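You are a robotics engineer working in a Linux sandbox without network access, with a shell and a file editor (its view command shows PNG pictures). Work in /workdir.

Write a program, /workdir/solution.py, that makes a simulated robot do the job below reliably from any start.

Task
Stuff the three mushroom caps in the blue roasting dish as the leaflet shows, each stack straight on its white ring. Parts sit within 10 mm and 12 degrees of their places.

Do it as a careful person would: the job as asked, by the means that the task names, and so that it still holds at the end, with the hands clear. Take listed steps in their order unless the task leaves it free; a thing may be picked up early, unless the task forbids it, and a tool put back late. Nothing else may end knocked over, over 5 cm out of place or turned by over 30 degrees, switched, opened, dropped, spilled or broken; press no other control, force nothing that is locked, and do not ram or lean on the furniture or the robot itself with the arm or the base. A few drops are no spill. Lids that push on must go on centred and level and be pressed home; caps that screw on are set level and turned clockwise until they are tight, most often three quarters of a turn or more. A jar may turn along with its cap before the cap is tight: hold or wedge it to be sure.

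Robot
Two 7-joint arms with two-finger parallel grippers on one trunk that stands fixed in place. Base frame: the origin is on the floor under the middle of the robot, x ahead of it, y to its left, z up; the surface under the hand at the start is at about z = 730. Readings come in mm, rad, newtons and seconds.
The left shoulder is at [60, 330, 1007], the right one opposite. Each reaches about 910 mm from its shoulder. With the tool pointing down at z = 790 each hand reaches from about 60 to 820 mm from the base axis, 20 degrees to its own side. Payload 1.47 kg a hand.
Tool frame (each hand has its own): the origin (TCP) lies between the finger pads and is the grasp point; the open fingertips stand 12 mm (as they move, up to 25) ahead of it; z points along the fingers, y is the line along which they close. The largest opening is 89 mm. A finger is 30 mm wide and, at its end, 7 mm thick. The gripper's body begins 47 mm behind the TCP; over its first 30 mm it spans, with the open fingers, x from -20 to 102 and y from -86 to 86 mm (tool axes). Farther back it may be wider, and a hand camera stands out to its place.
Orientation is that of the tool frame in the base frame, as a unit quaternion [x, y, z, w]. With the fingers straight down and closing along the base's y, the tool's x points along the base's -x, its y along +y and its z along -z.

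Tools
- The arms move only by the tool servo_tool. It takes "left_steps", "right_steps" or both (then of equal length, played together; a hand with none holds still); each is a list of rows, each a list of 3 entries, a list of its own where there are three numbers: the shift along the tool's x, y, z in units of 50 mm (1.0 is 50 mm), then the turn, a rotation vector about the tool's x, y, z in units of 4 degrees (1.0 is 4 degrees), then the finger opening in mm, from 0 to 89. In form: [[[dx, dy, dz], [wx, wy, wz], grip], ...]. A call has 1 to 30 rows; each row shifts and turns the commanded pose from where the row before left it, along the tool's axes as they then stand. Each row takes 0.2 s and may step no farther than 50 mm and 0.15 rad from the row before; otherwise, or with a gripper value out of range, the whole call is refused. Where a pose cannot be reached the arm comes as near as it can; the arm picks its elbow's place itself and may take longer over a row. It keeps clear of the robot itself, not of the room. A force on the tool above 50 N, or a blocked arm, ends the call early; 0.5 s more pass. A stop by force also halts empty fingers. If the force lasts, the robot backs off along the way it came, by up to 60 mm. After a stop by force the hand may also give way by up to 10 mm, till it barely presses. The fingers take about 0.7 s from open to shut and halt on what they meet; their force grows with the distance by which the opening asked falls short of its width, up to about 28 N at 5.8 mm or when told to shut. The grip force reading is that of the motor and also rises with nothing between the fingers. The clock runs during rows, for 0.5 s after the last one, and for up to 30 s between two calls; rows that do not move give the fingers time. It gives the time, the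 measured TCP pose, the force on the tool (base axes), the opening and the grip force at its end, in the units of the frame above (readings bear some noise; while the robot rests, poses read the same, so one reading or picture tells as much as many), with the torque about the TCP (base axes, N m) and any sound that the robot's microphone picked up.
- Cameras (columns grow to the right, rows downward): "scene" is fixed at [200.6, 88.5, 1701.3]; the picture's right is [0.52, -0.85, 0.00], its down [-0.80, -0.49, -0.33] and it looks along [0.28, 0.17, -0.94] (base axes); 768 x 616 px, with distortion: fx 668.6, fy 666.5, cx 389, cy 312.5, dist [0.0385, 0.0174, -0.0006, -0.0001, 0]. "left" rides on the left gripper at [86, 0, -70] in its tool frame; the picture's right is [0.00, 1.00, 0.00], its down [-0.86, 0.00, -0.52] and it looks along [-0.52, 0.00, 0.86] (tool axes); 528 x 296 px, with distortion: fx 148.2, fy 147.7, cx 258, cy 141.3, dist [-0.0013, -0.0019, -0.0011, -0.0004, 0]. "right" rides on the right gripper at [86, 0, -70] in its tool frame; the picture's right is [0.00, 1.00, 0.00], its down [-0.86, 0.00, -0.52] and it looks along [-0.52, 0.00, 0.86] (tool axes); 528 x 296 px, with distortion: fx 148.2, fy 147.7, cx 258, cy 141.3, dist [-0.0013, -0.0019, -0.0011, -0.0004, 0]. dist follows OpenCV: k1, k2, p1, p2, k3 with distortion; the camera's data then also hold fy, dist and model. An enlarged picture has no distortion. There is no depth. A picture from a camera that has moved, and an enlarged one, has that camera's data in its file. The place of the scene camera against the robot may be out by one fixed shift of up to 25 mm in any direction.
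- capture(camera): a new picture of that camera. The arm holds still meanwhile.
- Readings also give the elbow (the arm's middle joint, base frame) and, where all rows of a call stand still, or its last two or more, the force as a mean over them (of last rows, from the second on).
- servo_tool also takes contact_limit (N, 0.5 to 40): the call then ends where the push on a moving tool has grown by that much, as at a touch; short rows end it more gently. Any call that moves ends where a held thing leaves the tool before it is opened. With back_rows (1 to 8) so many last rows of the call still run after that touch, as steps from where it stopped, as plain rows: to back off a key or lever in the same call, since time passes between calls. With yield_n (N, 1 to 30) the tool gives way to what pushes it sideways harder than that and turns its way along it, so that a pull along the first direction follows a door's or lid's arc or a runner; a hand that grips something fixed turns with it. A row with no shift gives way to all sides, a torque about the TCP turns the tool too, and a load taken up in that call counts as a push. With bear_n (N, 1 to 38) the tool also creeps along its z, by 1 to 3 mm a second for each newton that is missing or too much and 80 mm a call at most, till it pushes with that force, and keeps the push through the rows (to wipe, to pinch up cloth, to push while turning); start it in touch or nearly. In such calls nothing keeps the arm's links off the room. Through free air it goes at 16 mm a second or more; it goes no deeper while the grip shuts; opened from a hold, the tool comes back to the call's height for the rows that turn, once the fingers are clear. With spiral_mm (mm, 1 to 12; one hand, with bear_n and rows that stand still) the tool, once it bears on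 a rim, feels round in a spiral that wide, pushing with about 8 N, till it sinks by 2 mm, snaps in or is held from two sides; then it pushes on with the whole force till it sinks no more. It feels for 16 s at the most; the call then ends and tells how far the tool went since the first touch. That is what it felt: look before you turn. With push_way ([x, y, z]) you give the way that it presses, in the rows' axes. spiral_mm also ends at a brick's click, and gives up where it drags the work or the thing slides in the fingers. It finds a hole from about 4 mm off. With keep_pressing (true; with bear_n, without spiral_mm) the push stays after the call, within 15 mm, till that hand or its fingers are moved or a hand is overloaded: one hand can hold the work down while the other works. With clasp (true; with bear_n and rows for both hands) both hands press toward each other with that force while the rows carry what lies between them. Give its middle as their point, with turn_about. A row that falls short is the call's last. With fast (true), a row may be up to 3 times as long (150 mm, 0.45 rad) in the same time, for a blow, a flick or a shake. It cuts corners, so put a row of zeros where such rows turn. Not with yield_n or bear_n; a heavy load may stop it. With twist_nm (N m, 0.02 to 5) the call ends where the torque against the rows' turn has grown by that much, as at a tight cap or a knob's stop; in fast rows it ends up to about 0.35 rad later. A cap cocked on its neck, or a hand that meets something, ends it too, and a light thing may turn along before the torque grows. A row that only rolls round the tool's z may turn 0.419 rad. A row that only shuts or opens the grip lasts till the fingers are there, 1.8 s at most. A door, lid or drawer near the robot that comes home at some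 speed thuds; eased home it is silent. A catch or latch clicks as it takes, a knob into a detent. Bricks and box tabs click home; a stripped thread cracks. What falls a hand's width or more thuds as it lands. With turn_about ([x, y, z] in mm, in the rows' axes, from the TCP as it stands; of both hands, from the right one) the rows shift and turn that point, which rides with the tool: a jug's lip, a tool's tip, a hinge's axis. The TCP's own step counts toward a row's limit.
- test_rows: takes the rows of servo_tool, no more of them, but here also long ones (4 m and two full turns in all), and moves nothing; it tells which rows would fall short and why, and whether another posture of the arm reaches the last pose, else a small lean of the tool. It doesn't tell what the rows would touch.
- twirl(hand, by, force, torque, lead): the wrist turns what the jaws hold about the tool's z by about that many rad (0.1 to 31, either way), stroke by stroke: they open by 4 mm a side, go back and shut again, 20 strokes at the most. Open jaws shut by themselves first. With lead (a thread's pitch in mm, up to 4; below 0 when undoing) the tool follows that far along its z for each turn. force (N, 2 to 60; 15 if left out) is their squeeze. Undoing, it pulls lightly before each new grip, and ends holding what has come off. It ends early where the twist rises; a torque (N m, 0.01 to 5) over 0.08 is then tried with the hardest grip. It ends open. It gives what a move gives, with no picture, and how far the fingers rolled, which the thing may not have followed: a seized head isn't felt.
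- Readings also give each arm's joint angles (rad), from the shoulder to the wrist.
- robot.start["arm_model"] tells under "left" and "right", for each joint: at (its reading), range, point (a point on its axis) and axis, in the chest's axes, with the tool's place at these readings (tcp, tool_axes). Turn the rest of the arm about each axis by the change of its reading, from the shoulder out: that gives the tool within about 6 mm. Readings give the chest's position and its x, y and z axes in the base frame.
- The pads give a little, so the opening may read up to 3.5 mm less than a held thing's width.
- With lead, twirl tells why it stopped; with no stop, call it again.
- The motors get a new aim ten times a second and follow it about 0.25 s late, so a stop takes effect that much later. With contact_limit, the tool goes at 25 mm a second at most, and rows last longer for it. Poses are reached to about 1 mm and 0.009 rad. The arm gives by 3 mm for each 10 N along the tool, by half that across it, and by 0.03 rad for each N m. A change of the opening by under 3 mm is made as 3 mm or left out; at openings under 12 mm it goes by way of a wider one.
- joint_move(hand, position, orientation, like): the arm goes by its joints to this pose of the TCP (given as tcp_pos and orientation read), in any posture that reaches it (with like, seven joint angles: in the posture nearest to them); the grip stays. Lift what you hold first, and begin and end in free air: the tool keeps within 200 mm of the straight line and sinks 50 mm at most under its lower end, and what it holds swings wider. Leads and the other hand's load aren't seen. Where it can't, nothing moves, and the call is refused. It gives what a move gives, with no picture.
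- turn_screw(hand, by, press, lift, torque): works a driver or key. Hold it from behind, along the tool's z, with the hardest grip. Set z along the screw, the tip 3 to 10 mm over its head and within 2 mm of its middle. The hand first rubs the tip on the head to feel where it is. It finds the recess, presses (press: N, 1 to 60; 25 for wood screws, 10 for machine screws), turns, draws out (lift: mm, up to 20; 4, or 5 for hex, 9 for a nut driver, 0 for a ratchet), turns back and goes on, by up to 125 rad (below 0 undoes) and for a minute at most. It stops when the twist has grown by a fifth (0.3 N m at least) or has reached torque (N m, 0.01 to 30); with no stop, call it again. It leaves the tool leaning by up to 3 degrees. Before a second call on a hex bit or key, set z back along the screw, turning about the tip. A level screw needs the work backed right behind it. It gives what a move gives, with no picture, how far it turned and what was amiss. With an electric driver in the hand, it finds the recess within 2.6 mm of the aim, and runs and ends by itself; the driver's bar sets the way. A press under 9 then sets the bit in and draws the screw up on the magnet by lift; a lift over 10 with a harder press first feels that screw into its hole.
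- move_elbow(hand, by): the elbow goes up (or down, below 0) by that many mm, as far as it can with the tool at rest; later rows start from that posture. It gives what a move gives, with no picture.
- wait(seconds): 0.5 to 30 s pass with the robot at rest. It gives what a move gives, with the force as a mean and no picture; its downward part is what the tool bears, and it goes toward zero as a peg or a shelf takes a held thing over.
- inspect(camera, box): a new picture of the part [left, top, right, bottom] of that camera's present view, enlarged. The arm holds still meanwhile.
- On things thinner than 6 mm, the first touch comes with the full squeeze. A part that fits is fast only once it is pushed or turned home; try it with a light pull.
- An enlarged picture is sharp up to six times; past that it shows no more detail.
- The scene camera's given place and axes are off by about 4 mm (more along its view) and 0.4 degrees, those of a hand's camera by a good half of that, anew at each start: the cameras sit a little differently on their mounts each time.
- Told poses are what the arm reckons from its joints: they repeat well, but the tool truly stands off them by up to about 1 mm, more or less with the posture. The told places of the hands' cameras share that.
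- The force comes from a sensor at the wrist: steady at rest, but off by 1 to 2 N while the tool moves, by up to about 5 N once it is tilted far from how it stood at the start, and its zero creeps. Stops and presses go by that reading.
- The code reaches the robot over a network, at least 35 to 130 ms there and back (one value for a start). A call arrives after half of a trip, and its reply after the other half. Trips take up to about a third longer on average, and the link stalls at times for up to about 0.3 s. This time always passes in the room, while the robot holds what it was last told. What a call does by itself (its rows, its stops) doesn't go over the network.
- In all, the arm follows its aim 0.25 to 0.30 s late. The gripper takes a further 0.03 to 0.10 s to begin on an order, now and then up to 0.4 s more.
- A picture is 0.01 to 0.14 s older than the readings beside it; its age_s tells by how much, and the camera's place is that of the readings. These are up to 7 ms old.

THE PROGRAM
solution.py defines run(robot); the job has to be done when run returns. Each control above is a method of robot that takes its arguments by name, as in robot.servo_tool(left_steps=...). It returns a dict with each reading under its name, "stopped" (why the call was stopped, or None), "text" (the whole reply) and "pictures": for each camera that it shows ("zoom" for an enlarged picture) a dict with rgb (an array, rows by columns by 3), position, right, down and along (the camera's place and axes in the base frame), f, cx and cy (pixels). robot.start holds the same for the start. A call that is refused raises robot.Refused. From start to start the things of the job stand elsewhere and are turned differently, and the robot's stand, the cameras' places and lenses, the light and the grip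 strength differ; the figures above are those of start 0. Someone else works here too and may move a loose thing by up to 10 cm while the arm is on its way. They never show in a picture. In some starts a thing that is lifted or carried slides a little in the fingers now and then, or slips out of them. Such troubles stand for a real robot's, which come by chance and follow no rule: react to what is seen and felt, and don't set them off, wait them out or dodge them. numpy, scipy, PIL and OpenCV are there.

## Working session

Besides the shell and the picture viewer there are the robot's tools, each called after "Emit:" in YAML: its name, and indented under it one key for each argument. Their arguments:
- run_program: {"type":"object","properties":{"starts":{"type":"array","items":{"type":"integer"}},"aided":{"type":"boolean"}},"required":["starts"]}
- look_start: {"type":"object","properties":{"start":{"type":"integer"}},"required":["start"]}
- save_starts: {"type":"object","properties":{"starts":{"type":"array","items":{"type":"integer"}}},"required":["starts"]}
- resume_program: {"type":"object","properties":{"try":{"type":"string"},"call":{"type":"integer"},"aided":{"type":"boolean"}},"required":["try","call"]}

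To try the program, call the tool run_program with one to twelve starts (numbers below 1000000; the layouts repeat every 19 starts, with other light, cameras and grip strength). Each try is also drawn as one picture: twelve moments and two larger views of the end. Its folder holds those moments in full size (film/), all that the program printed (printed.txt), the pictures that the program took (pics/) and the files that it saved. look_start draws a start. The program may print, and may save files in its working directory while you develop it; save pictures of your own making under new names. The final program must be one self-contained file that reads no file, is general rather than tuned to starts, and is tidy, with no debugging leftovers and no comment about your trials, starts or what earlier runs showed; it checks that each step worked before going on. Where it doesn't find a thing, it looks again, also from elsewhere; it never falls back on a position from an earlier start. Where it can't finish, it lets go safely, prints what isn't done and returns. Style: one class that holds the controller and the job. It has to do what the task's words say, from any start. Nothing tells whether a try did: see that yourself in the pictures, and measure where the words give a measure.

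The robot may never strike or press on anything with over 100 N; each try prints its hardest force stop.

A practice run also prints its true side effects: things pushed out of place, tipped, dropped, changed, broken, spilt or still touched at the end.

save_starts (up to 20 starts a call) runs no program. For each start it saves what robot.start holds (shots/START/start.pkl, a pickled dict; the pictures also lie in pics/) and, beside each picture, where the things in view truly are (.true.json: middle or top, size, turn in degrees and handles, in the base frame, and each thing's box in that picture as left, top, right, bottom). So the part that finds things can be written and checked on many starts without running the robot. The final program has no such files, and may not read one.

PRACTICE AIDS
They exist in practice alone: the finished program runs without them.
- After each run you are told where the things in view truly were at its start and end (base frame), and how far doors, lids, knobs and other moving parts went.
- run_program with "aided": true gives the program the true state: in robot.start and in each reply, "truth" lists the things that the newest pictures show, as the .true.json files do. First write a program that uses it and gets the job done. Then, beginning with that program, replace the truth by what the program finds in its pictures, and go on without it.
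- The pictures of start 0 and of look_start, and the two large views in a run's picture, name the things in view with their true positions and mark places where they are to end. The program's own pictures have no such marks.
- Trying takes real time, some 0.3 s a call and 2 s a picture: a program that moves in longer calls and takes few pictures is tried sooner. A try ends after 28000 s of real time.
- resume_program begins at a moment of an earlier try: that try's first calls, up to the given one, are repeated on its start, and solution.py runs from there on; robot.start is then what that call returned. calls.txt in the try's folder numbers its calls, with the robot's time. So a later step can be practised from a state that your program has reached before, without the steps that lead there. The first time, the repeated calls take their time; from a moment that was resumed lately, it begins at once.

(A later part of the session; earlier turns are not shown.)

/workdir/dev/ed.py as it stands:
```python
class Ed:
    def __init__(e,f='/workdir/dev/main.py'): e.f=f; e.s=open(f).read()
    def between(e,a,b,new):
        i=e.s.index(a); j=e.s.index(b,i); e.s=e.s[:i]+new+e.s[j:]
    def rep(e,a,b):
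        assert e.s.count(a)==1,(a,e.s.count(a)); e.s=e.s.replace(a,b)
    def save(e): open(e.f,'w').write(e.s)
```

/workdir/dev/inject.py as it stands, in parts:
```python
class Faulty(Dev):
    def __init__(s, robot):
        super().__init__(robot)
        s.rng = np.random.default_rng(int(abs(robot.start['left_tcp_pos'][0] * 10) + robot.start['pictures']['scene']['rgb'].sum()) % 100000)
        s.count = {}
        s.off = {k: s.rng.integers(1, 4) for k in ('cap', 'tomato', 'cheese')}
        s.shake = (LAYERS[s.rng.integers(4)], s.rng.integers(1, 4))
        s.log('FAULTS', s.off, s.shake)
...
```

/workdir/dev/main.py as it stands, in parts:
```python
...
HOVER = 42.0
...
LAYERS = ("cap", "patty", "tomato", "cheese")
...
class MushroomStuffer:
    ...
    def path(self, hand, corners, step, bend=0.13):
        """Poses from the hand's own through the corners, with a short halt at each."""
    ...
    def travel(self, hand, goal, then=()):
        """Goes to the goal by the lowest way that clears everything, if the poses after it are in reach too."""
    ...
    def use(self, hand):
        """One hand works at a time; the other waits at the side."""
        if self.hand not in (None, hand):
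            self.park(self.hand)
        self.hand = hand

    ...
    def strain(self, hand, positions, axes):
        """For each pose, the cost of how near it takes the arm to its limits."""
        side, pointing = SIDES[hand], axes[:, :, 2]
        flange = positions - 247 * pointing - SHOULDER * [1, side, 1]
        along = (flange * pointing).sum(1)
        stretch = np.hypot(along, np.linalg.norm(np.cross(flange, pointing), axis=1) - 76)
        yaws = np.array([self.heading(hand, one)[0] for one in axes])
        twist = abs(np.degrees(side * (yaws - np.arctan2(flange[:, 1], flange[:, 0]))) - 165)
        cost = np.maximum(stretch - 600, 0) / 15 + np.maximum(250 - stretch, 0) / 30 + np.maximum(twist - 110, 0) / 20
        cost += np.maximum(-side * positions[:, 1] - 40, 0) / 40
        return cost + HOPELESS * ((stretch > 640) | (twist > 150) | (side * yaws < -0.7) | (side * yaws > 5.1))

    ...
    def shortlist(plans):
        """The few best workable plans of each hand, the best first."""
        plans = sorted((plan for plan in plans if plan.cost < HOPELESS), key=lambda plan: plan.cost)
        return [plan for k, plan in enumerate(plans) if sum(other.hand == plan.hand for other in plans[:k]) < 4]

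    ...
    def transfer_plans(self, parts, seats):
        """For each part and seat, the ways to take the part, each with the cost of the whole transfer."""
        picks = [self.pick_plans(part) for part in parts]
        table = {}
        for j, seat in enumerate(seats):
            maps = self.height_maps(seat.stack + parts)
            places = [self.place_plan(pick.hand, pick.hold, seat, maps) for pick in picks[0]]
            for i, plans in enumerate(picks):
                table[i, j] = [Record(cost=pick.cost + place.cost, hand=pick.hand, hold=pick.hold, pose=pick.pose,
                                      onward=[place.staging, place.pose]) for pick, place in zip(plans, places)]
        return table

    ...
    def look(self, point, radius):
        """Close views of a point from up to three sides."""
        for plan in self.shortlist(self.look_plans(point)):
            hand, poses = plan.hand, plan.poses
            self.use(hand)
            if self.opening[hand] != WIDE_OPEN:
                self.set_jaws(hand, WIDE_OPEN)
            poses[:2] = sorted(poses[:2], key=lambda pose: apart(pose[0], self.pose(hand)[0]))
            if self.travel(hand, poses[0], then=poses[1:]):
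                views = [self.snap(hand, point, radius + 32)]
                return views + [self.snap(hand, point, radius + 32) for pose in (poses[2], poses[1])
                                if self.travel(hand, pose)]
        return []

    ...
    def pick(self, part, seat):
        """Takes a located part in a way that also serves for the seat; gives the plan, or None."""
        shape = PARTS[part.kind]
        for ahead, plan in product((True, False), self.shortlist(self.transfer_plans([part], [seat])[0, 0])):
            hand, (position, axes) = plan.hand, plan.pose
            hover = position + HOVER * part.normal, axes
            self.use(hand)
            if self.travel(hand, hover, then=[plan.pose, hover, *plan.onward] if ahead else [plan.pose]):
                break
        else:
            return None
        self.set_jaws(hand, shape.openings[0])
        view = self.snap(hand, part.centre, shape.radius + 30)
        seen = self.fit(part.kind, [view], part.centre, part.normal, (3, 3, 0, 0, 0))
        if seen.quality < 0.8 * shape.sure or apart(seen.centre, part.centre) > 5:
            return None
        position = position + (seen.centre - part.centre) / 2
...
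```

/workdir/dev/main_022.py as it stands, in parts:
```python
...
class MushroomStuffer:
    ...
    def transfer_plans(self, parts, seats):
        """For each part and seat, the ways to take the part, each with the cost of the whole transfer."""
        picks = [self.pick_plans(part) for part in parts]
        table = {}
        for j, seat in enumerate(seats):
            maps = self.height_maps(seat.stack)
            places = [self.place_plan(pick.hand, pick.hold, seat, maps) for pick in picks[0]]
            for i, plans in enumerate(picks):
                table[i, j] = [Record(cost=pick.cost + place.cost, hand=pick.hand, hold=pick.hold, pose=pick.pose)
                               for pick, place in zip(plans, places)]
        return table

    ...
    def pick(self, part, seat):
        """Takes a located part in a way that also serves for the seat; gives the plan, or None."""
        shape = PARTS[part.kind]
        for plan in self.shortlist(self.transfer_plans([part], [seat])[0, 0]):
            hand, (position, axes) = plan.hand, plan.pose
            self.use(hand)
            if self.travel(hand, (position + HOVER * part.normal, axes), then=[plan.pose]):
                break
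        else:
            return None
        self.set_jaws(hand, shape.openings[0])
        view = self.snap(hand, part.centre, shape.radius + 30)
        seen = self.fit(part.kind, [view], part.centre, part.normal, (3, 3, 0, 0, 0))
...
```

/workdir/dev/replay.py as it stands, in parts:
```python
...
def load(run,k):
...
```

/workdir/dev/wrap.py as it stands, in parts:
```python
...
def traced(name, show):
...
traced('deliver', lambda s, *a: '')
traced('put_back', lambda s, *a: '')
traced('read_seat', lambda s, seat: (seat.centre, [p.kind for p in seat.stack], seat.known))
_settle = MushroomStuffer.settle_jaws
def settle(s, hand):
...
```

```bash
cd /workdir; cat > dev/j6.py <<'E'
import re,glob,numpy as np,pickle
from scipy.spatial.transform import Rotation as Ro
st=pickle.load(open('shots/0/start.pkl','rb'))
M=st['arm_model']
def fk(h,q):
    m=M[h]; R=np.eye(3); t=np.zeros(3)
    for p,a,d in zip(np.array(m['point']),np.array(m['axis']),q-np.array(m['at'])):
        r=Ro.from_rotvec(a*d).as_matrix(); t=t+R@(p-r@p); R=R@r
    return R@np.array(m['tool_axes']).T
rows=[]
for f in glob.glob('runs/02[012]_*/moves.txt'):
    for l in open(f):
        m=re.match(r'(\d+) \S+ servo_tool (\w+) \d+ \[(.*?)\] yaw (\S+) lean (\S+).* J \[(.*?)\]',l)
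        if not m: continue
        h=m[2]; p=np.array(m[3].split(),float); q=np.array(m[6].split(),float); lean=float(m[5])
        z=fk(h,q)[:,2]; d=z[:2]/np.linalg.norm(z[:2]); z=np.r_[d*np.sin(np.radians(lean)),-np.cos(np.radians(lean))]
        side=1 if h=='left' else -1
        fl=p-247*z-np.array([60,330*side,1007]); al=fl@z; cr=np.linalg.norm(np.cross(fl,z))-76
        rows.append((np.hypot(al,cr),np.degrees(np.arctan2(cr,al)),q[5],q[3],lean,*p,int(f.split('start')[1].split('/')[0]),int(m[1])))
R=np.array(rows); np.set_printoptions(precision=1,suppress=True,linewidth=200)
for lo in range(100,420,20):
    s=R[(R[:,0]>=lo)&(R[:,0]<lo+20)]
    if len(s): print(lo,len(s),'J6',np.percentile(s[:,2],[0,10,50,100]),'J4',s[:,3].max(),'theta',np.percentile(s[:,1],[0,50,100]),sorted(set(s[:,8].astype(int)))[:8])
s=R[R[:,2]<0.35]; print(s[::3][:50])
E
python3 dev/j6.py
```

```text
100 2 J6 [0.2 0.2 0.2 0.2] J4 3.2 theta [75.2 75.4 75.6] [np.int64(133)]
120 16 J6 [-0.5  0.   0.2  0.9] J4 3.2 theta [ 55.6  75.9 102.2] [np.int64(131), np.int64(133), np.int64(152)]
140 12 J6 [0.4 0.4 0.4 1. ] J4 3.1 theta [ 81.1  92.9 120. ] [np.int64(117), np.int64(126), np.int64(131), np.int64(138)]
160 17 J6 [0.3 0.3 0.8 1.1] J4 3.1 theta [ 73.6 114.5 117.6] [np.int64(117), np.int64(126), np.int64(130), np.int64(131), np.int64(138)]
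180 35 J6 [0.5 0.7 0.8 1.2] J4 3.0 theta [ 86.  112.4 115.2] [np.int64(116), np.int64(117), np.int64(126), np.int64(127), np.int64(129), np.int64(130), np.int64(131), np.int64(138)]
200 81 J6 [0.3 0.4 0.6 1.1] J4 2.9 theta [ 65.7 103.6 112. ] [np.int64(116), np.int64(121), np.int64(126), np.int64(127), np.int64(129), np.int64(130), np.int64(131), np.int64(133)]
220 126 J6 [0.1 0.3 0.6 1.1] J4 2.9 theta [ 62.3 104.3 114.8] [np.int64(116), np.int64(117), np.int64(121), np.int64(123), np.int64(126), np.int64(127), np.int64(129), np.int64(130)]
240 162 J6 [0.1 0.3 0.6 0.8] J4 2.8 theta [ 68.4 100.7 113.2] [np.int64(116), np.int64(117), np.int64(118), np.int64(121), np.int64(122), np.int64(123), np.int64(126), np.int64(127)]
260 191 J6 [0.2 0.4 0.7 1.5] J4 2.8 theta [ 79.1 104.8 149.2] [np.int64(116), np.int64(117), np.int64(118), np.int64(121), np.int64(122), np.int64(126), np.int64(127), np.int64(128)]
280 252 J6 [0.3 0.4 0.6 1.6] J4 2.7 theta [ 67.4 100.5 145.3] [np.int64(116), np.int64(117), np.int64(118), np.int64(120), np.int64(121), np.int64(122), np.int64(123), np.int64(125)]
300 227 J6 [0.2 0.5 0.7 1.4] J4 2.6 theta [ 72.2 103.2 140.1] [np.int64(116), np.int64(117), np.int64(118), np.int64(120), np.int64(121), np.int64(122), np.int64(123), np.int64(125)]
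320 311 J6 [-0.1  0.5  0.7  1.3] J4 2.6 theta [ 55.5 102.  136.1] [np.int64(116), np.int64(117), np.int64(118), np.int64(120), np.int64(121), np.int64(122), np.int64(123), np.int64(125)]
340 942 J6 [-1.2  0.7  1.4  2.4] J4 2.5 theta [ 56.6 138.4 139.2] [np.int64(116), np.int64(117), np.int64(118), np.int64(120), np.int64(121), np.int64(122), np.int64(123), np.int64(125)]
360 457 J6 [-0.3  0.5  0.7  1.6] J4 2.4 theta [ 45.6 101.6 136.1] [np.int64(116), np.int64(117), np.int64(118), np.int64(120), np.int64(121), np.int64(122), np.int64(123), np.int64(125)]
380 534 J6 [-1.6  0.6  0.7  1.6] J4 2.3 theta [ 40.4 101.  139.5] [np.int64(116), np.int64(117), np.int64(118), np.int64(120), np.int64(121), np.int64(122), np.int64(123), np.int64(125)]
400 487 J6 [-0.1  0.6  0.8  1.5] J4 2.2 theta [ 52.2 100.7 139.7] [np.int64(116), np.int64(117), np.int64(118), np.int64(120), np.int64(121), np.int64(122), np.int64(123), np.int64(125)]
[[ 414.6   58.1    0.     2.1   30.   647.  -194.7  813.2  123.   257. ]
 [ 418.3   52.2   -0.1    2.1   30.   646.2 -193.6  769.7  123.   261. ]
 [ 362.7   57.1   -0.1    2.3   30.   593.6 -191.3  812.   123.   270. ]
 [ 238.8   79.9    0.2    2.8   16.   403.4  185.8  803.3  123.   400. ]
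 [ 250.    69.9    0.1    2.7   16.   416.   185.4  762.7  123.   404. ]
 [ 300.5   78.7    0.2    2.6   10.   468.2 -239.5  770.2  123.   492. ]
 [ 513.    57.6    0.2    1.7   30.   570.4  151.7  809.1  125.   349. ]
 [ 407.6   69.     0.2    2.2   20.   609.6 -206.8  793.1  128.   300. ]
 [ 410.2   72.7    0.3    2.2   20.   609.5 -206.3  813.4  128.   307. ]
 [ 552.2   57.3    0.3    1.5   30.   786.  -182.5  804.7  128.   446. ]
 [ 555.9   52.9    0.2    1.5   30.   786.4 -184.3  762.2  128.   450. ]
 [ 482.2   66.2    0.2    1.9   30.   582.4   57.9  809.4  128.   460. ]
 [ 256.1   79.2    0.3    2.7   20.   418.5 -160.5  814.2  128.   724. ]
 [ 253.5   68.8    0.2    2.6   20.   418.3 -161.2  771.5  128.   728. ]
 [ 327.5   79.7    0.3    2.5   15.   314.6  -26.2  761.7  167.   702. ]
 [ 465.2   64.3    0.3    1.9   25.   673.2 -158.3  804.3  127.   308. ]
 [ 483.1   63.9    0.3    1.8   25.   710.  -244.6  804.   127.   365. ]
 [ 248.8   79.6    0.2    2.8   10.   345.3  107.   768.5  127.   517. ]
 [ 564.9   58.     0.3    1.4   30.   777.4  -98.5  811.4  120.   315. ]
 [ 568.6   53.8    0.3    1.4   30.   778.4  -99.3  769.5  120.   319. ]
 [ 511.1   57.5    0.2    1.7   30.   621.3   88.1  808.9  120.   329. ]
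 [ 339.    79.5    0.3    2.5   10.   468.   132.3  767.4  120.   454. ]
 [ 268.5   80.1    0.2    2.7   10.   417.7  198.5  769.1  134.   438. ]
 [ 227.6   81.2    0.2    2.8    8.   356.1 -176.6  764.7  134.   578. ]
 [ 216.    89.     0.3    2.9    0.   324.9  207.3  756.1  154.   748. ]
 [ 364.4   45.6   -0.3    2.3   40.   589.1  120.7  803.6  132.   545. ]
 [ 389.5   40.4   -0.3    2.2   40.   609.7  119.9  768.   132.   549. ]
 [ 249.4   80.5    0.2    2.8   10.   379.5 -159.5  771.2  132.   701. ]
 [ 519.7   59.4    0.3    1.6   30.   551.2  175.1  809.   143.   372. ]
 [ 292.    87.     0.3    2.7   10.   406.3 -162.6  770.7  143.   631. ]
 [ 174.5   73.7    0.3    2.9   23.   270.   121.3  763.7  126.   423. ]
 [ 124.6   62.6    0.     3.    21.   312.5  218.6  780.6  133.   440. ]
 [ 119.6   75.2    0.2    3.2   21.   303.4  219.   801.5  133.   447. ]
 [ 235.    77.3    0.3    2.7   21.   313.    71.5  779.8  121.   365. ]
 [ 233.1   84.     0.3    2.8   21.   304.2   72.4  801.3  121.   372. ]
 [ 392.9   69.4    0.3    2.2   30.   594.2 -192.   804.6  144.   394. ]
 [ 323.9   78.     0.3    2.5   15.   316.8  -27.9  764.1  129.   482. ]
 [ 251.1   87.8    0.3    2.8   10.   417.1  250.7  809.6  118.   497. ]
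 [ 250.6   78.5    0.2    2.8   10.   417.9  249.2  768.4  118.   501. ]
 [ 269.1   81.1    0.2    2.7   10.   388.7 -140.9  769.7  118.   641. ]
 [ 408.6   71.7    0.3    2.2   20.   610.1 -206.4  811.8  147.   264. ]
 [ 409.1   66.3    0.2    2.2   20.   608.8 -206.1  771.1  147.   268. ]
 [ 406.8   71.7    0.3    2.2   20.   607.7 -203.9  811.5  147.   290. ]
 [ 409.1   66.1    0.2    2.2   20.   608.3 -204.3  769.6  147.   294. ]
 [ 553.5   57.7    0.3    1.5   30.   786.5 -183.5  804.6  147.   340. ]
 [ 555.7   52.9    0.2    1.5   30.   786.  -184.5  761.5  147.   344. ]
 [ 360.2   56.3   -0.1    2.3   30.   587.9 -185.2  804.   147.   353. ]
 [ 328.6   78.6    0.2    2.5   10.   420.3   66.8  768.6  147.   435. ]
 [ 272.7   84.5    0.3    2.7   10.   417.9 -224.4  770.3  147.   526. ]
 [ 247.7   71.8    0.2    2.7   20.   416.9 -160.   793.1  147.   588. ]]
```

```bash
cd /workdir; cat >> dev/j6.py <<'E'
print()
s=R[R[:,2]<-0.15]
for st in sorted(set(s[:,8])): t=s[s[:,8]==st]; print(st,len(t),t[:,9].astype(int)[[0,-1]],t[:,2].min())
s=R[R[:,3]>3.05]
for st in sorted(set(s[:,8])): t=s[s[:,8]==st]; print('J4',st,len(t),t[:,9].astype(int)[[0,-1]],t[:,0].max(), t[0,5:8])
E
python3 dev/j6.py | tail -12; grep -v '^test' runs/021_start132/moves.txt | awk '$1>=543 && $1<=575' | grep servo | cut -c1-75,120-230
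```

```text
 [ 360.2   56.3   -0.1    2.3   30.   587.9 -185.2  804.   147.   353. ]
 [ 328.6   78.6    0.2    2.5   10.   420.3   66.8  768.6  147.   435. ]
 [ 272.7   84.5    0.3    2.7   10.   417.9 -224.4  770.3  147.   526. ]
 [ 247.7   71.8    0.2    2.7   20.   416.9 -160.   793.1  147.   588. ]]

132.0 6 [544 554] -0.3
152.0 15 [677 705] -1.7
J4 117.0 1 [484 484] 156.91259260998712 [272.9 310.1 835. ]
J4 131.0 7 [512 530] 150.01097904875581 [204.4 183.2 835. ]
J4 133.0 3 [437 447] 120.06212524569335 [303.7 219.2 802.5]
J4 138.0 8 [653 672] 164.118222385862 [ 278.7 -317.2  833.9]
J4 152.0 3 [667 670] 128.44749831943952 [306.3 220.7 802.1]
544 617.8 servo_tool left 9 [589.1 120.7 803.6] yaw 180 lean 40 F [0.3, 0.40.0] J [ 1.1  0.6 -0.6  2.3  0.3 -0.3  0.3]  []
545 618.9 servo_tool left 1 [589.1 120.7 803.6] yaw 180 lean 40 F [0.3, 0.40.0] J [ 1.1  0.6 -0.6  2.3  0.3 -0.3  0.3]  []
547 620.9 servo_tool left 2 [600.8 118.9 783.3] yaw 180 lean 40 F [0.7, 0.75.1] J [ 1.   0.6 -0.6  2.3  0.3 -0.3  0.4]  []
548 623.5 servo_tool left 10 [609.9 119.5 767.9] yaw 180 lean 40 F [0.2, 0.03.9] J [ 1.   0.7 -0.5  2.2  0.3 -0.3  0.4]  []
549 624.6 servo_tool left 1 [609.7 119.9 768. ] yaw 180 lean 40 F [-0.1, 0.3.9] J [ 1.   0.7 -0.5  2.2  0.3 -0.3  0.4]  []
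554 631.0 servo_tool left 7 [588.8 120.4 803.4] yaw 180 lean 40 F [0.4, 0.49.2] J [ 1.1  0.6 -0.6  2.3  0.4 -0.3  0.3]  []
557 633.1 servo_tool left 6 [589.6  14.1 817.5] yaw 170 lean 10 F [0.5, 1.19.0] J [ 1.   0.6 -0.5  1.8  0.3  0.7  0.2]  []
560 635.7 servo_tool left 7 [700.   13.4 817.2] yaw 170 lean 10 F [0.6, 1.01.0] J [ 0.7  0.9 -0.4  1.2  0.3  0.9  0.1]  []
561 637.0 servo_tool left 3 [701.4  13.2 805.3] yaw 170 lean 10 F [0.1, 0.15.0] J [ 0.7  1.  -0.4  1.2  0.4  0.9  0.1]  []
562 638.8 servo_tool left 6 [700.9  14.7 796.6] yaw 170 lean 10 F [0.6, 0.51.9] J [ 0.7  1.  -0.4  1.2  0.3  0.9  0.1]  []
563 639.8 servo_tool left 1 [700.9  14.8 796.7] yaw 170 lean 10 F [0.5, 0.31.9] J [ 0.7  1.  -0.4  1.2  0.3  0.9  0.1]  []
565 642.4 servo_tool left 4 [700.7  14.4 810.8] yaw 170 lean 10 F [0.5, 0.66.9] J [ 0.7  1.  -0.4  1.2  0.3  0.9  0.1]  []
566 643.4 servo_tool left 2 [701.5  14.9 838.4] yaw 170 lean 10 F [0.4, 0.74.9] J [ 0.7  0.9 -0.4  1.2  0.4  1.   0.1]  []
567 644.7 servo_tool left 1 [701.6  14.9 838.5] yaw 170 lean 10 F [0.3, 0.44.9] J [ 0.7  0.9 -0.4  1.2  0.4  1.   0.1]  []
569 646.9 servo_tool left 3 [678.9 116.8 861.1] yaw 160 lean 0 F [0.0, 0.7,.9] J [ 0.6  0.8 -0.4  1.3  0.3  1.2 -0.2]  []
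572 648.1 servo_tool left 2 [647.7  34.5 862.1] yaw 160 lean 0 F [0.5, 1.2,.0] J [ 0.7  0.8 -0.4  1.2  0.3  1.2 -0. ]  []
575 650.3 servo_tool left 3 [616.3 -50.7 862.4] yaw 160 lean 0 F [0.5, 0.6,.2] J [ 0.8  0.9 -0.4  1.1  0.3  1.2  0.1]  []
```

```bash
cd /workdir; cat > /tmp/e.py <<'E'
import sys; sys.path.insert(0,'/workdir/dev')
from ed import Ed
e=Ed()
e.rep('''        cost = np.maximum(stretch - 600, 0) / 15 + np.maximum(250 - stretch, 0) / 30 + np.maximum(twist - 110, 0) / 20
        cost += np.maximum(-side * positions[:, 1] - 40, 0) / 40
''','''        cost = np.interp(stretch, (100, 165, 250, 600, 645), (20, 3, 0, 0, 3)) + np.maximum(twist - 110, 0) / 20
        cost += np.maximum(-side * positions[:, 1] - 40, 0) / 40
''')
e.rep('''                table[i, j] = [Record(cost=pick.cost + place.cost, hand=pick.hand, hold=pick.hold, pose=pick.pose,
                                      onward=[place.staging, place.pose]) for pick, place in zip(plans, places)]
''','''                table[i, j] = [Record(cost=pick.cost + place.cost, hand=pick.hand, hold=pick.hold, pose=pick.pose)
                               for pick, place in zip(plans, places)]
''')
e.rep('''        for ahead, plan in product((True, False), self.shortlist(self.transfer_plans([part], [seat])[0, 0])):
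''','''        for plan in self.shortlist(self.transfer_plans([part], [seat])[0, 0]):
''')
e.rep('''            hover = position + HOVER * part.normal, axes
            self.use(hand)
            if self.travel(hand, hover, then=[plan.pose, hover, *plan.onward] if ahead else [plan.pose]):
''','''            self.use(hand)
            if self.travel(hand, (position + HOVER * part.normal, axes), then=[plan.pose]):
''')
e.save()
e=Ed('/workdir/dev/inject.py')
e.rep("for k in ('cap', 'tomato', 'cheese')}","for k in LAYERS}")
e.rep("s.shake = (LAYERS[s.rng.integers(4)], s.rng.integers(1, 4))","s.shake = (LAYERS[s.rng.integers(4)], s.rng.integers(1, 9))")
e.save()
e=Ed('/workdir/dev/wrap.py')
e.rep("traced('put_back', lambda s, *a: '')","traced('put_back', lambda s, *a: '')\ntraced('slide', lambda s, p, seat: (p.centre, seat.centre, seat.stack[-1].centre))\ntraced('mend', lambda s, seat: (seat.astray.kind, seat.astray.centre, seat.centre))")
e.save()
E
python3 /tmp/e.py; cat dev/main.py dev/wrap.py dev/inject.py > solution.py; python3 -c "import ast;ast.parse(open('solution.py').read())"
```

```text
(no output)
```

Emit:
run_program:
  starts: [152,133,201,202,203,204,205,206]
  aided: true

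```text
start 152: the program ran to its end; ended at 1248 s after 1199 calls; force stops 0; side effects: none; picture: runs/024_start152/film.png
truly, at the start (base frame, mm): roasting dish middle [638.0, 213.0, 741.0], turned -93.0 degrees; mushroom cap middle [485.0, 366.0, 745.0], turned 91.0 degrees; lamb patty middle [464.0, -48.0, 747.0], turned 89.0 degrees; tomato slice middle [404.0, 467.0, 736.0], turned -14.0 degrees; goat cheese round middle [324.0, 52.0, 746.0], turned -164.0 degrees; mushroom cap middle [479.0, 202.0, 745.0], turned 126.0 degrees; lamb patty middle [547.0, -80.0, 747.0], turned 8.0 degrees; tomato slice middle [326.0, 220.0, 745.0], turned 149.0 degrees; goat cheese round middle [332.0, -21.0, 748.0], turned -52.0 degrees; mushroom cap middle [469.0, 58.0, 745.0], turned -175.0 degrees; lamb patty middle [644.0, -41.0, 747.0], turned -46.0 degrees; tomato slice middle [367.0, 134.0, 746.0], turned 140.0 degrees; goat cheese round middle [399.0, -100.0, 748.0], turned 163.0 degrees; lamb skewer middle [594.0, 487.0, 829.0], turned 90.0 degrees; lamb skewer middle [589.0, 551.0, 829.0], turned -176.0 degrees; lamb skewer middle [658.0, 487.0, 829.0], turned 137.0 degrees
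truly, at the end (base frame, mm): roasting dish middle [638.0, 213.0, 741.0], turned -93.0 degrees; mushroom cap middle [634.0, 105.0, 750.0], turned 4.0 degrees; lamb patty middle [633.0, 107.0, 758.0], turned 171.0 degrees; tomato slice middle [643.0, 319.0, 774.0], turned -4.0 degrees; goat cheese round middle [631.0, 108.0, 788.0], turned -167.0 degrees; mushroom cap middle [639.0, 210.0, 750.0], turned 179.0 degrees; lamb patty middle [645.0, 317.0, 758.0], turned -12.0 degrees; tomato slice middle [635.0, 107.0, 774.0], turned -179.0 degrees; goat cheese round middle [637.0, 211.0, 788.0], turned 27.0 degrees; mushroom cap middle [645.0, 318.0, 750.0], turned -63.0 degrees; lamb patty middle [638.0, 209.0, 758.0], turned 45.0 degrees; tomato slice middle [638.0, 211.0, 774.0], turned -180.0 degrees; goat cheese round middle [644.0, 319.0, 788.0], turned -107.0 degrees; mixing wheel middle [392.0, -375.0, 754.0], turned 90.0 degrees; lamb skewer middle [589.0, 551.0, 829.0], turned -176.0 degrees; lamb skewer middle [591.0, 613.0, 829.0], turned -82.0 degrees

start 133: the program ran to its end; ended at 988 s after 920 calls; force stops 0; side effects: none; picture: runs/024_start133/film.png
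truly, at the start (base frame, mm): roasting dish middle [638.0, 213.0, 741.0], turned -93.0 degrees; mushroom cap middle [485.0, 366.0, 745.0], turned 91.0 degrees; lamb patty middle [464.0, -48.0, 747.0], turned 89.0 degrees; tomato slice middle [404.0, 467.0, 736.0], turned -14.0 degrees; goat cheese round middle [324.0, 52.0, 746.0], turned -164.0 degrees; mushroom cap middle [479.0, 202.0, 745.0], turned 126.0 degrees; lamb patty middle [547.0, -80.0, 747.0], turned 8.0 degrees; tomato slice middle [326.0, 220.0, 745.0], turned 149.0 degrees; goat cheese round middle [332.0, -21.0, 748.0], turned -52.0 degrees; mushroom cap middle [469.0, 58.0, 745.0], turned -175.0 degrees; lamb patty middle [644.0, -41.0, 747.0], turned -46.0 degrees; tomato slice middle [367.0, 134.0, 746.0], turned 140.0 degrees; goat cheese round middle [399.0, -100.0, 748.0], turned 163.0 degrees; lamb skewer middle [594.0, 487.0, 829.0], turned 90.0 degrees; lamb skewer middle [658.0, 487.0, 829.0], turned 137.0 degrees; lamb skewer middle [589.0, 551.0, 829.0], turned -176.0 degrees
truly, at the end (base frame, mm): roasting dish middle [638.0, 213.0, 741.0], turned -93.0 degrees; mushroom cap middle [631.0, 104.0, 750.0], turned 2.0 degrees; lamb patty middle [647.0, 316.0, 758.0], turned 130.0 degrees; tomato slice middle [645.0, 319.0, 774.0], turned -53.0 degrees; goat cheese round middle [636.0, 211.0, 788.0], turned -168.0 degrees; mushroom cap middle [644.0, 317.0, 750.0], turned 86.0 degrees; lamb patty middle [631.0, 105.0, 758.0], turned 99.0 degrees; tomato slice middle [631.0, 107.0, 774.0], turned 161.0 degrees; goat cheese round middle [630.0, 106.0, 788.0], turned 27.0 degrees; mushroom cap middle [639.0, 211.0, 750.0], turned -145.0 degrees; lamb patty middle [636.0, 211.0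, 758.0], turned 44.0 degrees; tomato slice middle [636.0, 213.0, 774.0], turned 159.0 degrees; goat cheese round middle [644.0, 317.0, 788.0], turned -153.0 degrees; mixing wheel middle [392.0, -375.0, 754.0], turned 90.0 degrees; lamb skewer middle [589.0, 551.0, 829.0], turned -176.0 degrees; lamb skewer middle [591.0, 613.0, 829.0], turned -82.0 degrees

start 201: the program ran to its end; ended at 851 s after 795 calls; force stops 0; side effects: none; picture: runs/024_start201/film.png
truly, at the start (base frame, mm): roasting dish middle [686.0, 57.0, 741.0], turned -87.0 degrees; mushroom cap middle [541.0, 177.0, 745.0], turned 84.0 degrees; lamb patty middle [687.0, -217.0, 747.0], turned -180.0 degrees; tomato slice middle [477.0, 297.0, 736.0], turned 105.0 degrees; goat cheese round middle [381.0, -94.0, 748.0], turned 30.0 degrees; mushroom cap middle [524.0, 35.0, 745.0], turned 136.0 degrees; lamb patty middle [600.0, -193.0, 747.0], turned 160.0 degrees; tomato slice middle [388.0, 80.0, 746.0], turned 14.0 degrees; goat cheese round middle [495.0, -215.0, 746.0], turned 129.0 degrees; mushroom cap middle [520.0, -89.0, 745.0], turned -170.0 degrees; lamb patty middle [826.0, -171.0, 739.0], turned -49.0 degrees; tomato slice middle [417.0, -16.0, 746.0], turned 140.0 degrees; goat cheese round middle [433.0, -266.0, 746.0], turned -7.0 degrees; shaker lid middle [527.0, -432.0, 766.0], turned 90.0 degrees; patty board middle [600.0, -193.0, 734.0], turned -90.0 degrees; spout cap middle [442.0, -440.0, 748.0], turned 90.0 degrees
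truly, at the end (base frame, mm): roasting dish middle [686.0, 57.0, 741.0], turned -87.0 degrees; mushroom cap middle [685.0, 159.0, 751.0], turned 104.0 degrees; lamb patty middle [694.0, -52.0, 758.0], turned 161.0 degrees; tomato slice middle [689.0, 58.0, 774.0], turned -135.0 degrees; goat cheese round middle [682.0, 162.0, 788.0], turned 110.0 degrees; mushroom cap middle [688.0, 55.0, 750.0], turned -165.0 degrees; lamb patty middle [690.0, 57.0, 758.0], turned 161.0 degrees; tomato slice middle [683.0, 162.0, 775.0], turned 63.0 degrees; goat cheese round middle [688.0, 58.0, 788.0], turned 28.0 degrees; mushroom cap middle [694.0, -50.0, 750.0], turned 50.0 degrees; lamb patty middle [684.0, 159.0, 759.0], turned -30.0 degrees; tomato slice middle [693.0, -51.0, 774.0], turned 60.0 degrees; goat cheese round middle [692.0, -51.0, 788.0], turned -98.0 degrees; mixing wheel middle [442.0, -525.0, 754.0], turned 90.0 degrees; spout cap middle [442.0, -440.0, 748.0], turned 90.0 degrees; drying board middle [487.0, -480.0, 739.0], turned -90.0 degrees

start 202: the program ran to its end; ended at 897 s after 869 calls; force stops 0; side effects: none; picture: runs/024_start202/film.png
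truly, at the start (base frame, mm): roasting dish middle [575.0, 124.0, 741.0], turned -91.0 degrees; mushroom cap middle [431.0, 223.0, 745.0], turned 77.0 degrees; lamb patty middle [413.0, -200.0, 745.0], turned -12.0 degrees; tomato slice middle [301.0, 221.0, 746.0], turned 39.0 degrees; goat cheese round middle [317.0, -45.0, 748.0], turned 90.0 degrees; mushroom cap middle [420.0, 83.0, 745.0], turned 140.0 degrees; lamb patty middle [515.0, -144.0, 747.0], turned -102.0 degrees; tomato slice middle [277.0, 120.0, 746.0], turned 102.0 degrees; goat cheese round middle [317.0, -111.0, 748.0], turned 90.0 degrees; mushroom cap middle [440.0, -39.0, 745.0], turned -176.0 degrees; lamb patty middle [607.0, -197.0, 745.0], turned -63.0 degrees; tomato slice middle [317.0, 34.0, 746.0], turned 140.0 degrees; goat cheese round middle [340.0, -204.0, 748.0], turned -163.0 degrees; patty board middle [500.0, -143.0, 734.0], turned -90.0 degrees; lamb skewer middle [544.0, 387.0, 829.0], turned 90.0 degrees; topping board middle [317.0, 15.0, 735.0], turned -90.0 degrees
truly, at the end (base frame, mm): roasting dish middle [575.0, 124.0, 741.0], turned -91.0 degrees; mushroom cap middle [577.0, 228.0, 750.0], turned 64.0 degrees; lamb patty middle [578.0, 123.0, 758.0], turned -132.0 degrees; tomato slice middle [575.0, 15.0, 774.0], turned 60.0 degrees; goat cheese round middle [572.0, 228.0, 788.0], turned 171.0 degrees; mushroom cap middle [578.0, 124.0, 750.0], turned 157.0 degrees; lamb patty middle [575.0, 228.0, 758.0], turned 28.0 degrees; tomato slice middle [577.0, 229.0, 774.0], turned -78.0 degrees; goat cheese round middle [575.0, 123.0, 788.0], turned -180.0 degrees; mushroom cap middle [575.0, 15.0, 750.0], turned -146.0 degrees; lamb patty middle [576.0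, 14.0, 758.0], turned -153.0 degrees; tomato slice middle [577.0, 124.0, 774.0], turned -110.0 degrees; goat cheese round middle [574.0, 15.0, 788.0], turned 177.0 degrees; mixing wheel middle [342.0, -475.0, 754.0], turned 90.0 degrees; sealing ring middle [427.0, -475.0, 750.0], turned 90.0 degrees; spout cap middle [342.0, -390.0, 748.0], turned 90.0 degrees

start 203: the program ran to its end; ended at 949 s after 797 calls; force stops 0; side effects: stuff patty2 broken; stuff patty2 is still touched; picture: runs/024_start203/film.png
truly, at the start (base frame, mm): roasting dish middle [634.0, 51.0, 741.0], turned -95.0 degrees; mushroom cap middle [477.0, 194.0, 745.0], turned 83.0 degrees; lamb patty middle [467.0, -193.0, 747.0], turned 90.0 degrees; tomato slice middle [361.0, 195.0, 745.0], turned 58.0 degrees; goat cheese round middle [318.0, -104.0, 744.0], turned 74.0 degrees; mushroom cap middle [470.0, 33.0, 745.0], turned 140.0 degrees; lamb patty middle [607.0, -186.0, 747.0], turned 63.0 degrees; tomato slice middle [344.0, 108.0, 746.0], turned -166.0 degrees; goat cheese round middle [391.0, -214.0, 748.0], turned 20.0 degrees; mushroom cap middle [470.0, -89.0, 745.0], turned -170.0 degrees; lamb patty middle [786.0, -218.0, 739.0], turned -76.0 degrees; tomato slice middle [341.0, 19.0, 746.0], turned 103.0 degrees; goat cheese round middle [319.0, -240.0, 744.0], turned -148.0 degrees; lamb skewer middle [594.0, 337.0, 829.0], turned 90.0 degrees; patty board middle [550.0, -193.0, 734.0], turned -90.0 degrees; lamb skewer middle [658.0, 338.0, 829.0], turned 137.0 degrees
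truly, at the end (base frame, mm): roasting dish middle [634.0, 51.0, 741.0], turned -95.0 degrees; mushroom cap middle [636.0, 51.0, 750.0], turned 22.0 degrees; lamb patty middle [636.0, 51.0, 758.0], turned 80.0 degrees; tomato slice middle [361.0, 195.0, 745.0], turned 58.0 degrees; goat cheese round middle [318.0, -104.0, 744.0], turned 74.0 degrees; mushroom cap middle [644.0, 158.0, 750.0], turned 126.0 degrees; lamb patty middle [627.0, -54.0, 758.0], turned -17.0 degrees; tomato slice middle [344.0, 108.0, 746.0], turned -166.0 degrees; goat cheese round middle [391.0, -214.0, 748.0], turned 20.0 degrees; mushroom cap middle [625.0, -53.0, 750.0], turned -49.0 degrees; lamb patty middle [535.0, 168.0, 788.0], turned -86.0 degrees; tomato slice middle [341.0, 19.0, 746.0], turned 103.0 degrees; goat cheese round middle [319.0, -240.0, 744.0], turned -148.0 degrees; lamb skewer middle [594.0, 337.0, 829.0], turned 90.0 degrees; lamb skewer middle [658.0, 338.0, 829.0], turned 137.0 degrees; lamb skewer middle [589.0, 401.0, 829.0], turned -176.0 degrees
= getattr(MushroomStuffer, name)(s, *a, **k)
             ~~~~~~~~~~~~~~~~~~~~~~~~~~~~~~^^^^^^^^^^^^
  File "solution.py", line 938, in deliver
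    if shift is None or not (self.reachable(hand, [place.above, place.pose])
                             ~~~~~~~~~~~~~~^^^^^^^^^^^^^^^^^^^^^^^^^^^^^^^^^
  File "solution.py", line 1063, in reachable
    if not ok: s.log('unreachable', hand, corners[2][0], 'J', np.round(s.readings[hand + '_joint angles'], 1), s.last_test[30:130] if hasattr(s, 'last_test') else '')
                                          ~~~~~~~^^^
IndexError: list index out of range

start 204: the program ran to its end; ended at 1027 s after 986 calls; force stops 0; side effects: none; picture: runs/024_start204/film.png
truly, at the start (base frame, mm): roasting dish middle [694.0, 62.0, 741.0], turned -91.0 degrees; mushroom cap middle [507.0, 271.0, 745.0], turned 76.0 degrees; lamb patty middle [503.0, -253.0, 747.0], turned 93.0 degrees; tomato slice middle [386.0, 257.0, 736.0], turned -65.0 degrees; goat cheese round middle [417.0, -95.0, 748.0], turned 90.0 degrees; mushroom cap middle [543.0, 51.0, 745.0], turned 146.0 degrees; lamb patty middle [609.0, -207.0, 747.0], turned 160.0 degrees; tomato slice middle [417.0, 67.0, 746.0], turned 115.0 degrees; goat cheese round middle [417.0, -161.0, 748.0], turned 90.0 degrees; mushroom cap middle [519.0, -97.0, 745.0], turned -176.0 degrees; lamb patty middle [790.0, -184.0, 739.0], turned 126.0 degrees; tomato slice middle [417.0, -16.0, 746.0], turned 140.0 degrees; goat cheese round middle [417.0, -227.0, 748.0], turned 90.0 degrees; lamb skewer middle [644.0, 337.0, 829.0], turned 90.0 degrees; shaker lid middle [527.0, -432.0, 766.0], turned 90.0 degrees; patty board middle [609.0, -207.0, 734.0], turned -90.0 degrees
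truly, at the end (base frame, mm): roasting dish middle [694.0, 62.0, 741.0], turned -91.0 degrees; mushroom cap middle [699.0, 169.0, 750.0], turned 25.0 degrees; lamb patty middle [695.0, 61.0, 758.0], turned 3.0 degrees; tomato slice middle [708.0, 180.0, 774.0], turned 5.0 degrees; goat cheese round middle [705.0, 181.0, 788.0], turned 180.0 degrees; mushroom cap middle [693.0, 62.0, 750.0], turned 134.0 degrees; lamb patty middle [689.0, -45.0, 759.0], turned 168.0 degrees; tomato slice middle [706.0, 78.0, 774.0], turned 75.0 degrees; goat cheese round middle [707.0, 77.0, 788.0], turned 40.0 degrees; mushroom cap middle [688.0, -45.0, 751.0], turned 50.0 degrees; lamb patty middle [705.0, 178.0, 758.0], turned 144.0 degrees; tomato slice middle [702.0, -28.0, 774.0], turned 50.0 degrees; goat cheese round middle [702.0, -29.0, 788.0], turned 62.0 degrees; mixing wheel middle [442.0, -525.0, 754.0], turned 90.0 degrees; spout cap middle [442.0, -440.0, 748.0], turned 90.0 degrees; drying board middle [487.0, -480.0, 739.0], turned -90.0 degrees

start 205: the program ran to its end; ended at 1343 s after 1171 calls; force stops 0; side effects: none; picture: runs/024_start205/film.png
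truly, at the start (base frame, mm): roasting dish middle [623.0, 77.0, 741.0], turned -90.0 degrees; mushroom cap middle [477.0, 180.0, 745.0], turned 84.0 degrees; lamb patty middle [437.0, -251.0, 744.0], turned 23.0 degrees; tomato slice middle [337.0, 167.0, 746.0], turned -70.0 degrees; goat cheese round middle [367.0, -95.0, 748.0], turned 90.0 degrees; mushroom cap middle [470.0, 33.0, 745.0], turned 140.0 degrees; lamb patty middle [533.0, -195.0, 747.0], turned -152.0 degrees; tomato slice middle [367.0, 67.0, 746.0], turned 115.0 degrees; goat cheese round middle [348.0, -156.0, 748.0], turned 76.0 degrees; mushroom cap middle [483.0, -85.0, 745.0], turned -176.0 degrees; lamb patty middle [651.0, -216.0, 747.0], turned -71.0 degrees; tomato slice middle [320.0, -27.0, 743.0], turned -29.0 degrees; goat cheese round middle [318.0, -236.0, 744.0], turned -12.0 degrees; patty board middle [550.0, -193.0, 734.0], turned -90.0 degrees; shaker lid middle [477.0, -432.0, 766.0], turned 90.0 degrees; topping board middle [367.0, -35.0, 735.0], turned -90.0 degrees
truly, at the end (base frame, mm): roasting dish middle [623.0, 77.0, 741.0], turned -90.0 degrees; mushroom cap middle [623.0, 75.0, 750.0], turned 157.0 degrees; lamb patty middle [623.0, 75.0, 758.0], turned 114.0 degrees; tomato slice middle [623.0, 75.0, 774.0], turned -28.0 degrees; goat cheese round middle [622.0, 185.0, 788.0], turned 150.0 degrees; mushroom cap middle [623.0, 183.0, 750.0], turned -141.0 degrees; lamb patty middle [626.0, -30.0, 758.0], turned -153.0 degrees; tomato slice middle [626.0, -29.0, 774.0], turned -155.0 degrees; goat cheese round middle [622.0, -29.0, 788.0], turned 36.0 degrees; mushroom cap middle [626.0, -30.0, 750.0], turned 154.0 degrees; lamb patty middle [623.0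, 182.0, 758.0], turned -72.0 degrees; tomato slice middle [622.0, 184.0, 774.0], turned -28.0 degrees; goat cheese round middle [613.0, 85.0, 788.0], turned 169.0 degrees; mixing wheel middle [392.0, -525.0, 754.0], turned 90.0 degrees; spout cap middle [392.0, -440.0, 748.0], turned 90.0 degrees; drying board middle [437.0, -480.0, 739.0], turned -90.0 degrees
Not done: stack 2 lacks its tomato, cheese.

start 206: the program ran to its end; ended at 879 s after 852 calls; force stops 0; side effects: none; picture: runs/024_start206/film.png
truly, at the start (base frame, mm): roasting dish middle [583.0, 59.0, 741.0], turned -88.0 degrees; mushroom cap middle [437.0, 202.0, 745.0], turned 93.0 degrees; lamb patty middle [417.0, -193.0, 747.0], turned 90.0 degrees; tomato slice middle [316.0, 272.0, 736.0], turned 172.0 degrees; goat cheese round middle [293.0, 146.0, 748.0], turned 134.0 degrees; mushroom cap middle [421.0, 71.0, 745.0], turned 150.0 degrees; lamb patty middle [528.0, -170.0, 747.0], turned -67.0 degrees; tomato slice middle [317.0, 67.0, 746.0], turned 115.0 degrees; goat cheese round middle [307.0, -168.0, 748.0], turned 1.0 degrees; mushroom cap middle [420.0, -89.0, 745.0], turned -170.0 degrees; lamb patty middle [624.0, -186.0, 747.0], turned 40.0 degrees; tomato slice middle [317.0, -16.0, 746.0], turned 140.0 degrees; goat cheese round middle [317.0, -227.0, 748.0], turned 90.0 degrees; lamb skewer middle [544.0, 337.0, 829.0], turned 90.0 degrees; lamb skewer middle [608.0, 338.0, 829.0], turned 137.0 degrees; lamb skewer middle [539.0, 401.0, 829.0], turned -176.0 degrees
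truly, at the end (base frame, mm): roasting dish middle [583.0, 59.0, 741.0], turned -88.0 degrees; mushroom cap middle [579.0, 167.0, 750.0], turned 102.0 degrees; lamb patty middle [582.0, 60.0, 758.0], turned 90.0 degrees; tomato slice middle [578.0, 167.0, 774.0], turned -169.0 degrees; goat cheese round middle [578.0, 166.0, 788.0], turned 114.0 degrees; mushroom cap middle [584.0, 59.0, 750.0], turned -140.0 degrees; lamb patty middle [580.0, 168.0, 758.0], turned 22.0 degrees; tomato slice middle [582.0, 59.0, 774.0], turned 165.0 degrees; goat cheese round middle [588.0, -49.0, 788.0], turned -38.0 degrees; mushroom cap middle [589.0, -46.0, 750.0], turned 151.0 degrees; lamb patty middle [590.0, -47.0, 758.0], turned -78.0 degrees; tomato slice middle [589.0, -48.0, 774.0], turned -109.0 degrees; goat cheese round middle [581.0, 59.0, 788.0], turned 69.0 degrees; mixing wheel middle [342.0, -525.0, 754.0], turned 90.0 degrees; spout cap middle [342.0, -440.0, 748.0], turned 90.0 degrees; sealing ring middle [427.0, -525.0, 750.0], turned 90.0 degrees
```

```bash
cd /workdir; grep -h "FAULT" runs/024_start20[345]/log.txt; echo; sed 's/  */ /g' runs/024_start203/log.txt | awk '$1>=560' | cut -c1-190 | tail -75
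```

```text
   0    0.0 FAULTS {'cap': np.int64(2), 'patty': np.int64(3), 'tomato': np.int64(2), 'cheese': np.int64(3)} ('cap', np.int64(4))
 134  152.4   FAULT off [ 7.3 10.3  0. ]
 239  268.9   FAULT dish [-22.7 -14.5   0. ]
 790  937.5   FAULT off [ 9.7 11.1  0. ]
   0    0.0 FAULTS {'cap': np.int64(3), 'patty': np.int64(2), 'tomato': np.int64(2), 'cheese': np.int64(1)} ('patty', np.int64(3))
 182  192.6   FAULT off [ -0.6 -10.8   0. ]
 362  353.8   FAULT off [13.   1.1  0. ]
 457  463.9   FAULT dish [13.  15.2  0. ]
 618  646.3   FAULT off [-11.8   1.4   0. ]
 765  788.6   FAULT off [11.8  6.4  0. ]
   0    0.0 FAULTS {'cap': np.int64(2), 'patty': np.int64(3), 'tomato': np.int64(2), 'cheese': np.int64(3)} ('cheese', np.int64(4))
 138  157.3   FAULT off [14.7  1.8  0. ]
 386  421.7   FAULT off [8.5 4.6 0. ]
 496  546.5   FAULT off [-13.9   1.    0. ]
 746  810.3   FAULT off [-8.8 10.4  0. ]
 790  856.5     FAULT dish [  9.3 -38.3   0. ]

 639 742.9 > pick 
 643 749.1 fit pick patty 1 q 0.58 [ 783.6 -216.5 737.7] tilt 0 from guess [-0.8 0.7 -0. ] err [-0.4 0.5 -1.3] tt 0 
 650 759.0 jaws 53 53.2 force 0.40
 656 765.9 jaws 52 52.0 force 0.75
 657 766.6 STOP right stopped in row 1 (right hand): the held thing left the tool; the commanded pose is now the measured one [ 776.8 -223.1 764.3]
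 659 768.7 fit check_hold patty 1 q 0.22 [ 779.8 -220.6 779.8] tilt 3 from guess [-3.7 -3.2 0.1] err [-4.2 -4.6 39.8] tt 0 
 663 773.5 jaws 52 51.7 force 0.05
 663 773.5 < pick None cpu 0.4 
 663 773.5 < stack_one False cpu 1.9 
 663 773.5 > survey 
 692 808.2 < survey True cpu 5.0 [('tomato', [339.0, 18.0, 748.0], 0.99), ('tomato', [343.0, 106.0, 748.0], 0.99), ('cheese', [391.0, -212.0, 747.0], 0.93), ('tomato', [359.0, 192.0, 748.0],
 692 808.2 > stack_one patty [ 769. -216. 745.7] -> [642.9 155.6 751.8]
 705 828.8 fit locate patty 3 q 0.57 [ 785.6 -216.8 736.4] tilt 29 from guess [16.6 -0.8 -9.2] err [ 1.6 -0.8 -3.6] tt 0 
 705 828.8 fit locate patty 3 q 0.57 [ 785.6 -216.7 736.4] tilt 29 from guess [-0.1 0.1 -0.1] err [ 1.6 -0.7 -3.6] tt 0 
 705 828.8 tilt 29 true 0 TILTWRONG
 705 828.8 > pick 
 705 828.8 < pick None cpu 0.2 
 705 828.8 < stack_one True cpu 2.1 
 705 828.8 > stack_one patty [ 785.6 -216.8 736.4] -> [642.9 155.6 751.8]
 714 837.0 fit locate patty 3 q 0.59 [ 785.3 -216.6 736.4] tilt 31 from guess [-0.4 0.2 -0.1] err [ 1.3 -0.6 -3.6] tt 0 
 714 837.0 tilt 31 true 0 TILTWRONG
 714 837.0 > pick 
 714 837.0 < pick None cpu 0.2 
 714 837.0 < stack_one True cpu 1.7 
 714 837.0 > stack_one patty [ 785.4 -216.6 736.4] -> [642.9 155.6 751.8]
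 723 845.6 fit locate patty 3 q 0.58 [ 785.5 -216.8 736.4] tilt 32 from guess [ 0.1 -0.2 -0. ] err [ 1.5 -0.8 -3.6] tt 0 
 723 845.6 tilt 31 true 0 TILTWRONG
 723 845.6 > pick 
 723 845.6 < pick None cpu 0.3 
 723 845.6 < stack_one False cpu 2.2 
 723 845.6 > survey 
 752 881.6 < survey True cpu 5.7 [('tomato', [339.0, 18.0, 748.0], 0.99), ('tomato', [343.0, 106.0, 748.0], 0.99), ('cheese', [391.0, -212.0, 747.0], 0.93), ('tomato', [359.0, 192.0, 748.0],
 752 881.6 > stack_one patty [ 769. -218. 745.7] -> [642.9 155.6 751.8]
 765 902.8 fit locate patty 3 q 0.56 [ 785.4 -217.2 736.4] tilt 28 from guess [16.4 0.8 -9.3] err [ 1.4 -1.2 -3.6] tt 0 
 765 902.8 fit locate patty 3 q 0.57 [ 785.5 -217. 735.6] tilt 28 from guess [ 0.2 0.2 -0.8] err [ 1.5 -1. -4.4] tt 0 
 765 902.8 > pick 
 769 911.8 fit pick patty 1 q 0.52 [ 782.8 -214.7 737.6] tilt 0 from guess [-2.6 2. 0. ] err [-1.2 1.3 -2.4] tt 0 
 776 921.8 jaws 54 53.6 force 0.05
 782 928.6 jaws 53 52.9 force 0.08
 788 935.4 jaws 52 52.0 force 0.53
 790 937.5 fit check_hold patty 1 q 0.62 [ 782.8 -216.4 774.8] tilt 2 from guess [-0.8 -0.7 -4.5] err [-0.2 -0.4 -6.2] tt 1 
 790 937.5 < pick ('right', 'cost 19.0', array([-7. , 0. , 23.5]), array([ 0.6, 0. , -0.8]), 'yaw -120') cpu 0.4 
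 790 937.5 FAULT off [ 9.7 11.1 0. ]
 790 937.5 > deliver 
 795 948.6 fit seat_shift cap 1 q 0.60 [643.1 157.8 750.5] tilt 0 from guess [-1.4 0.9 0. ] err [-0.9 -0.2 0.5] tt 0 
 796 948.6 fit check_hold patty 1 q 0.64 [534.2 167.7 781.2] tilt 5 from guess [-0.9 -0.4 -5.1] err [-0.8 -0.3 -6.8] tt 2 
 797 948.6 Traceback (most recent call last):
 File "solution.py", line 1115, in run
 try: job.run()
 ~~~~~~~^^
 File "solution.py", line 1025, in run
 self.stack_all()
 ~~~~~~~~~~~~~~^^
 File "solution.py", line 1021, in stack_all
 known = self.stack_one(*self.choose(parts[:len(seats)], seats))
 File "solution.py", line 1090, in method
 try: r = getattr(MushroomStuffer, name)(s, *a, **k)
 ~~~~~~~~~~~~~~~~~~~~~~~~~~~~~~^^^^^^^^^^^^
 File "solution.py", line 965, in stack_one
 if not self.deliver(plan, part, seat):
 ~~~~~~~~~~~~^^^^^^^^^^^^^^^^^^
 File "solution.py", line 1134, in deliver
 return super().deliver(plan, part, seat)
 ~~~~~~~~~~~~~~~^^^^^^^^^^^^^^^^^^
 File "solution.py", line 1090, in method
 try: r = getattr(MushroomStuffer, name)(s, *a, **k)
 ~~~~~~~~~~~~~~~~~~~~~~~~~~~~~~^^^^^^^^^^^^
 File "solution.py", line 938, in deliver
 if shift is None or not (self.reachable(hand, [place.above, place.pose])
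 ~~~~~~~~~~~~~~^^^^^^^^^^^^^^^^^^^^^^^^^^^^^^^^^
 File "solution.py", line 1063, in reachable
 if not ok: s.log('unreachable', hand, corners[2][0], 'J', np.round(s.readings[hand + '_joint angles'], 1), s.last_test[30:130] if hasattr(s, 'last_test') else '')
 ~~~~~~~^^^
IndexError: list index out of range
 797 948.6 END {'left': array([-2.3, 1.4, 5.3]), 'right': array([ 0.2, 0.5, -4.2])}
```

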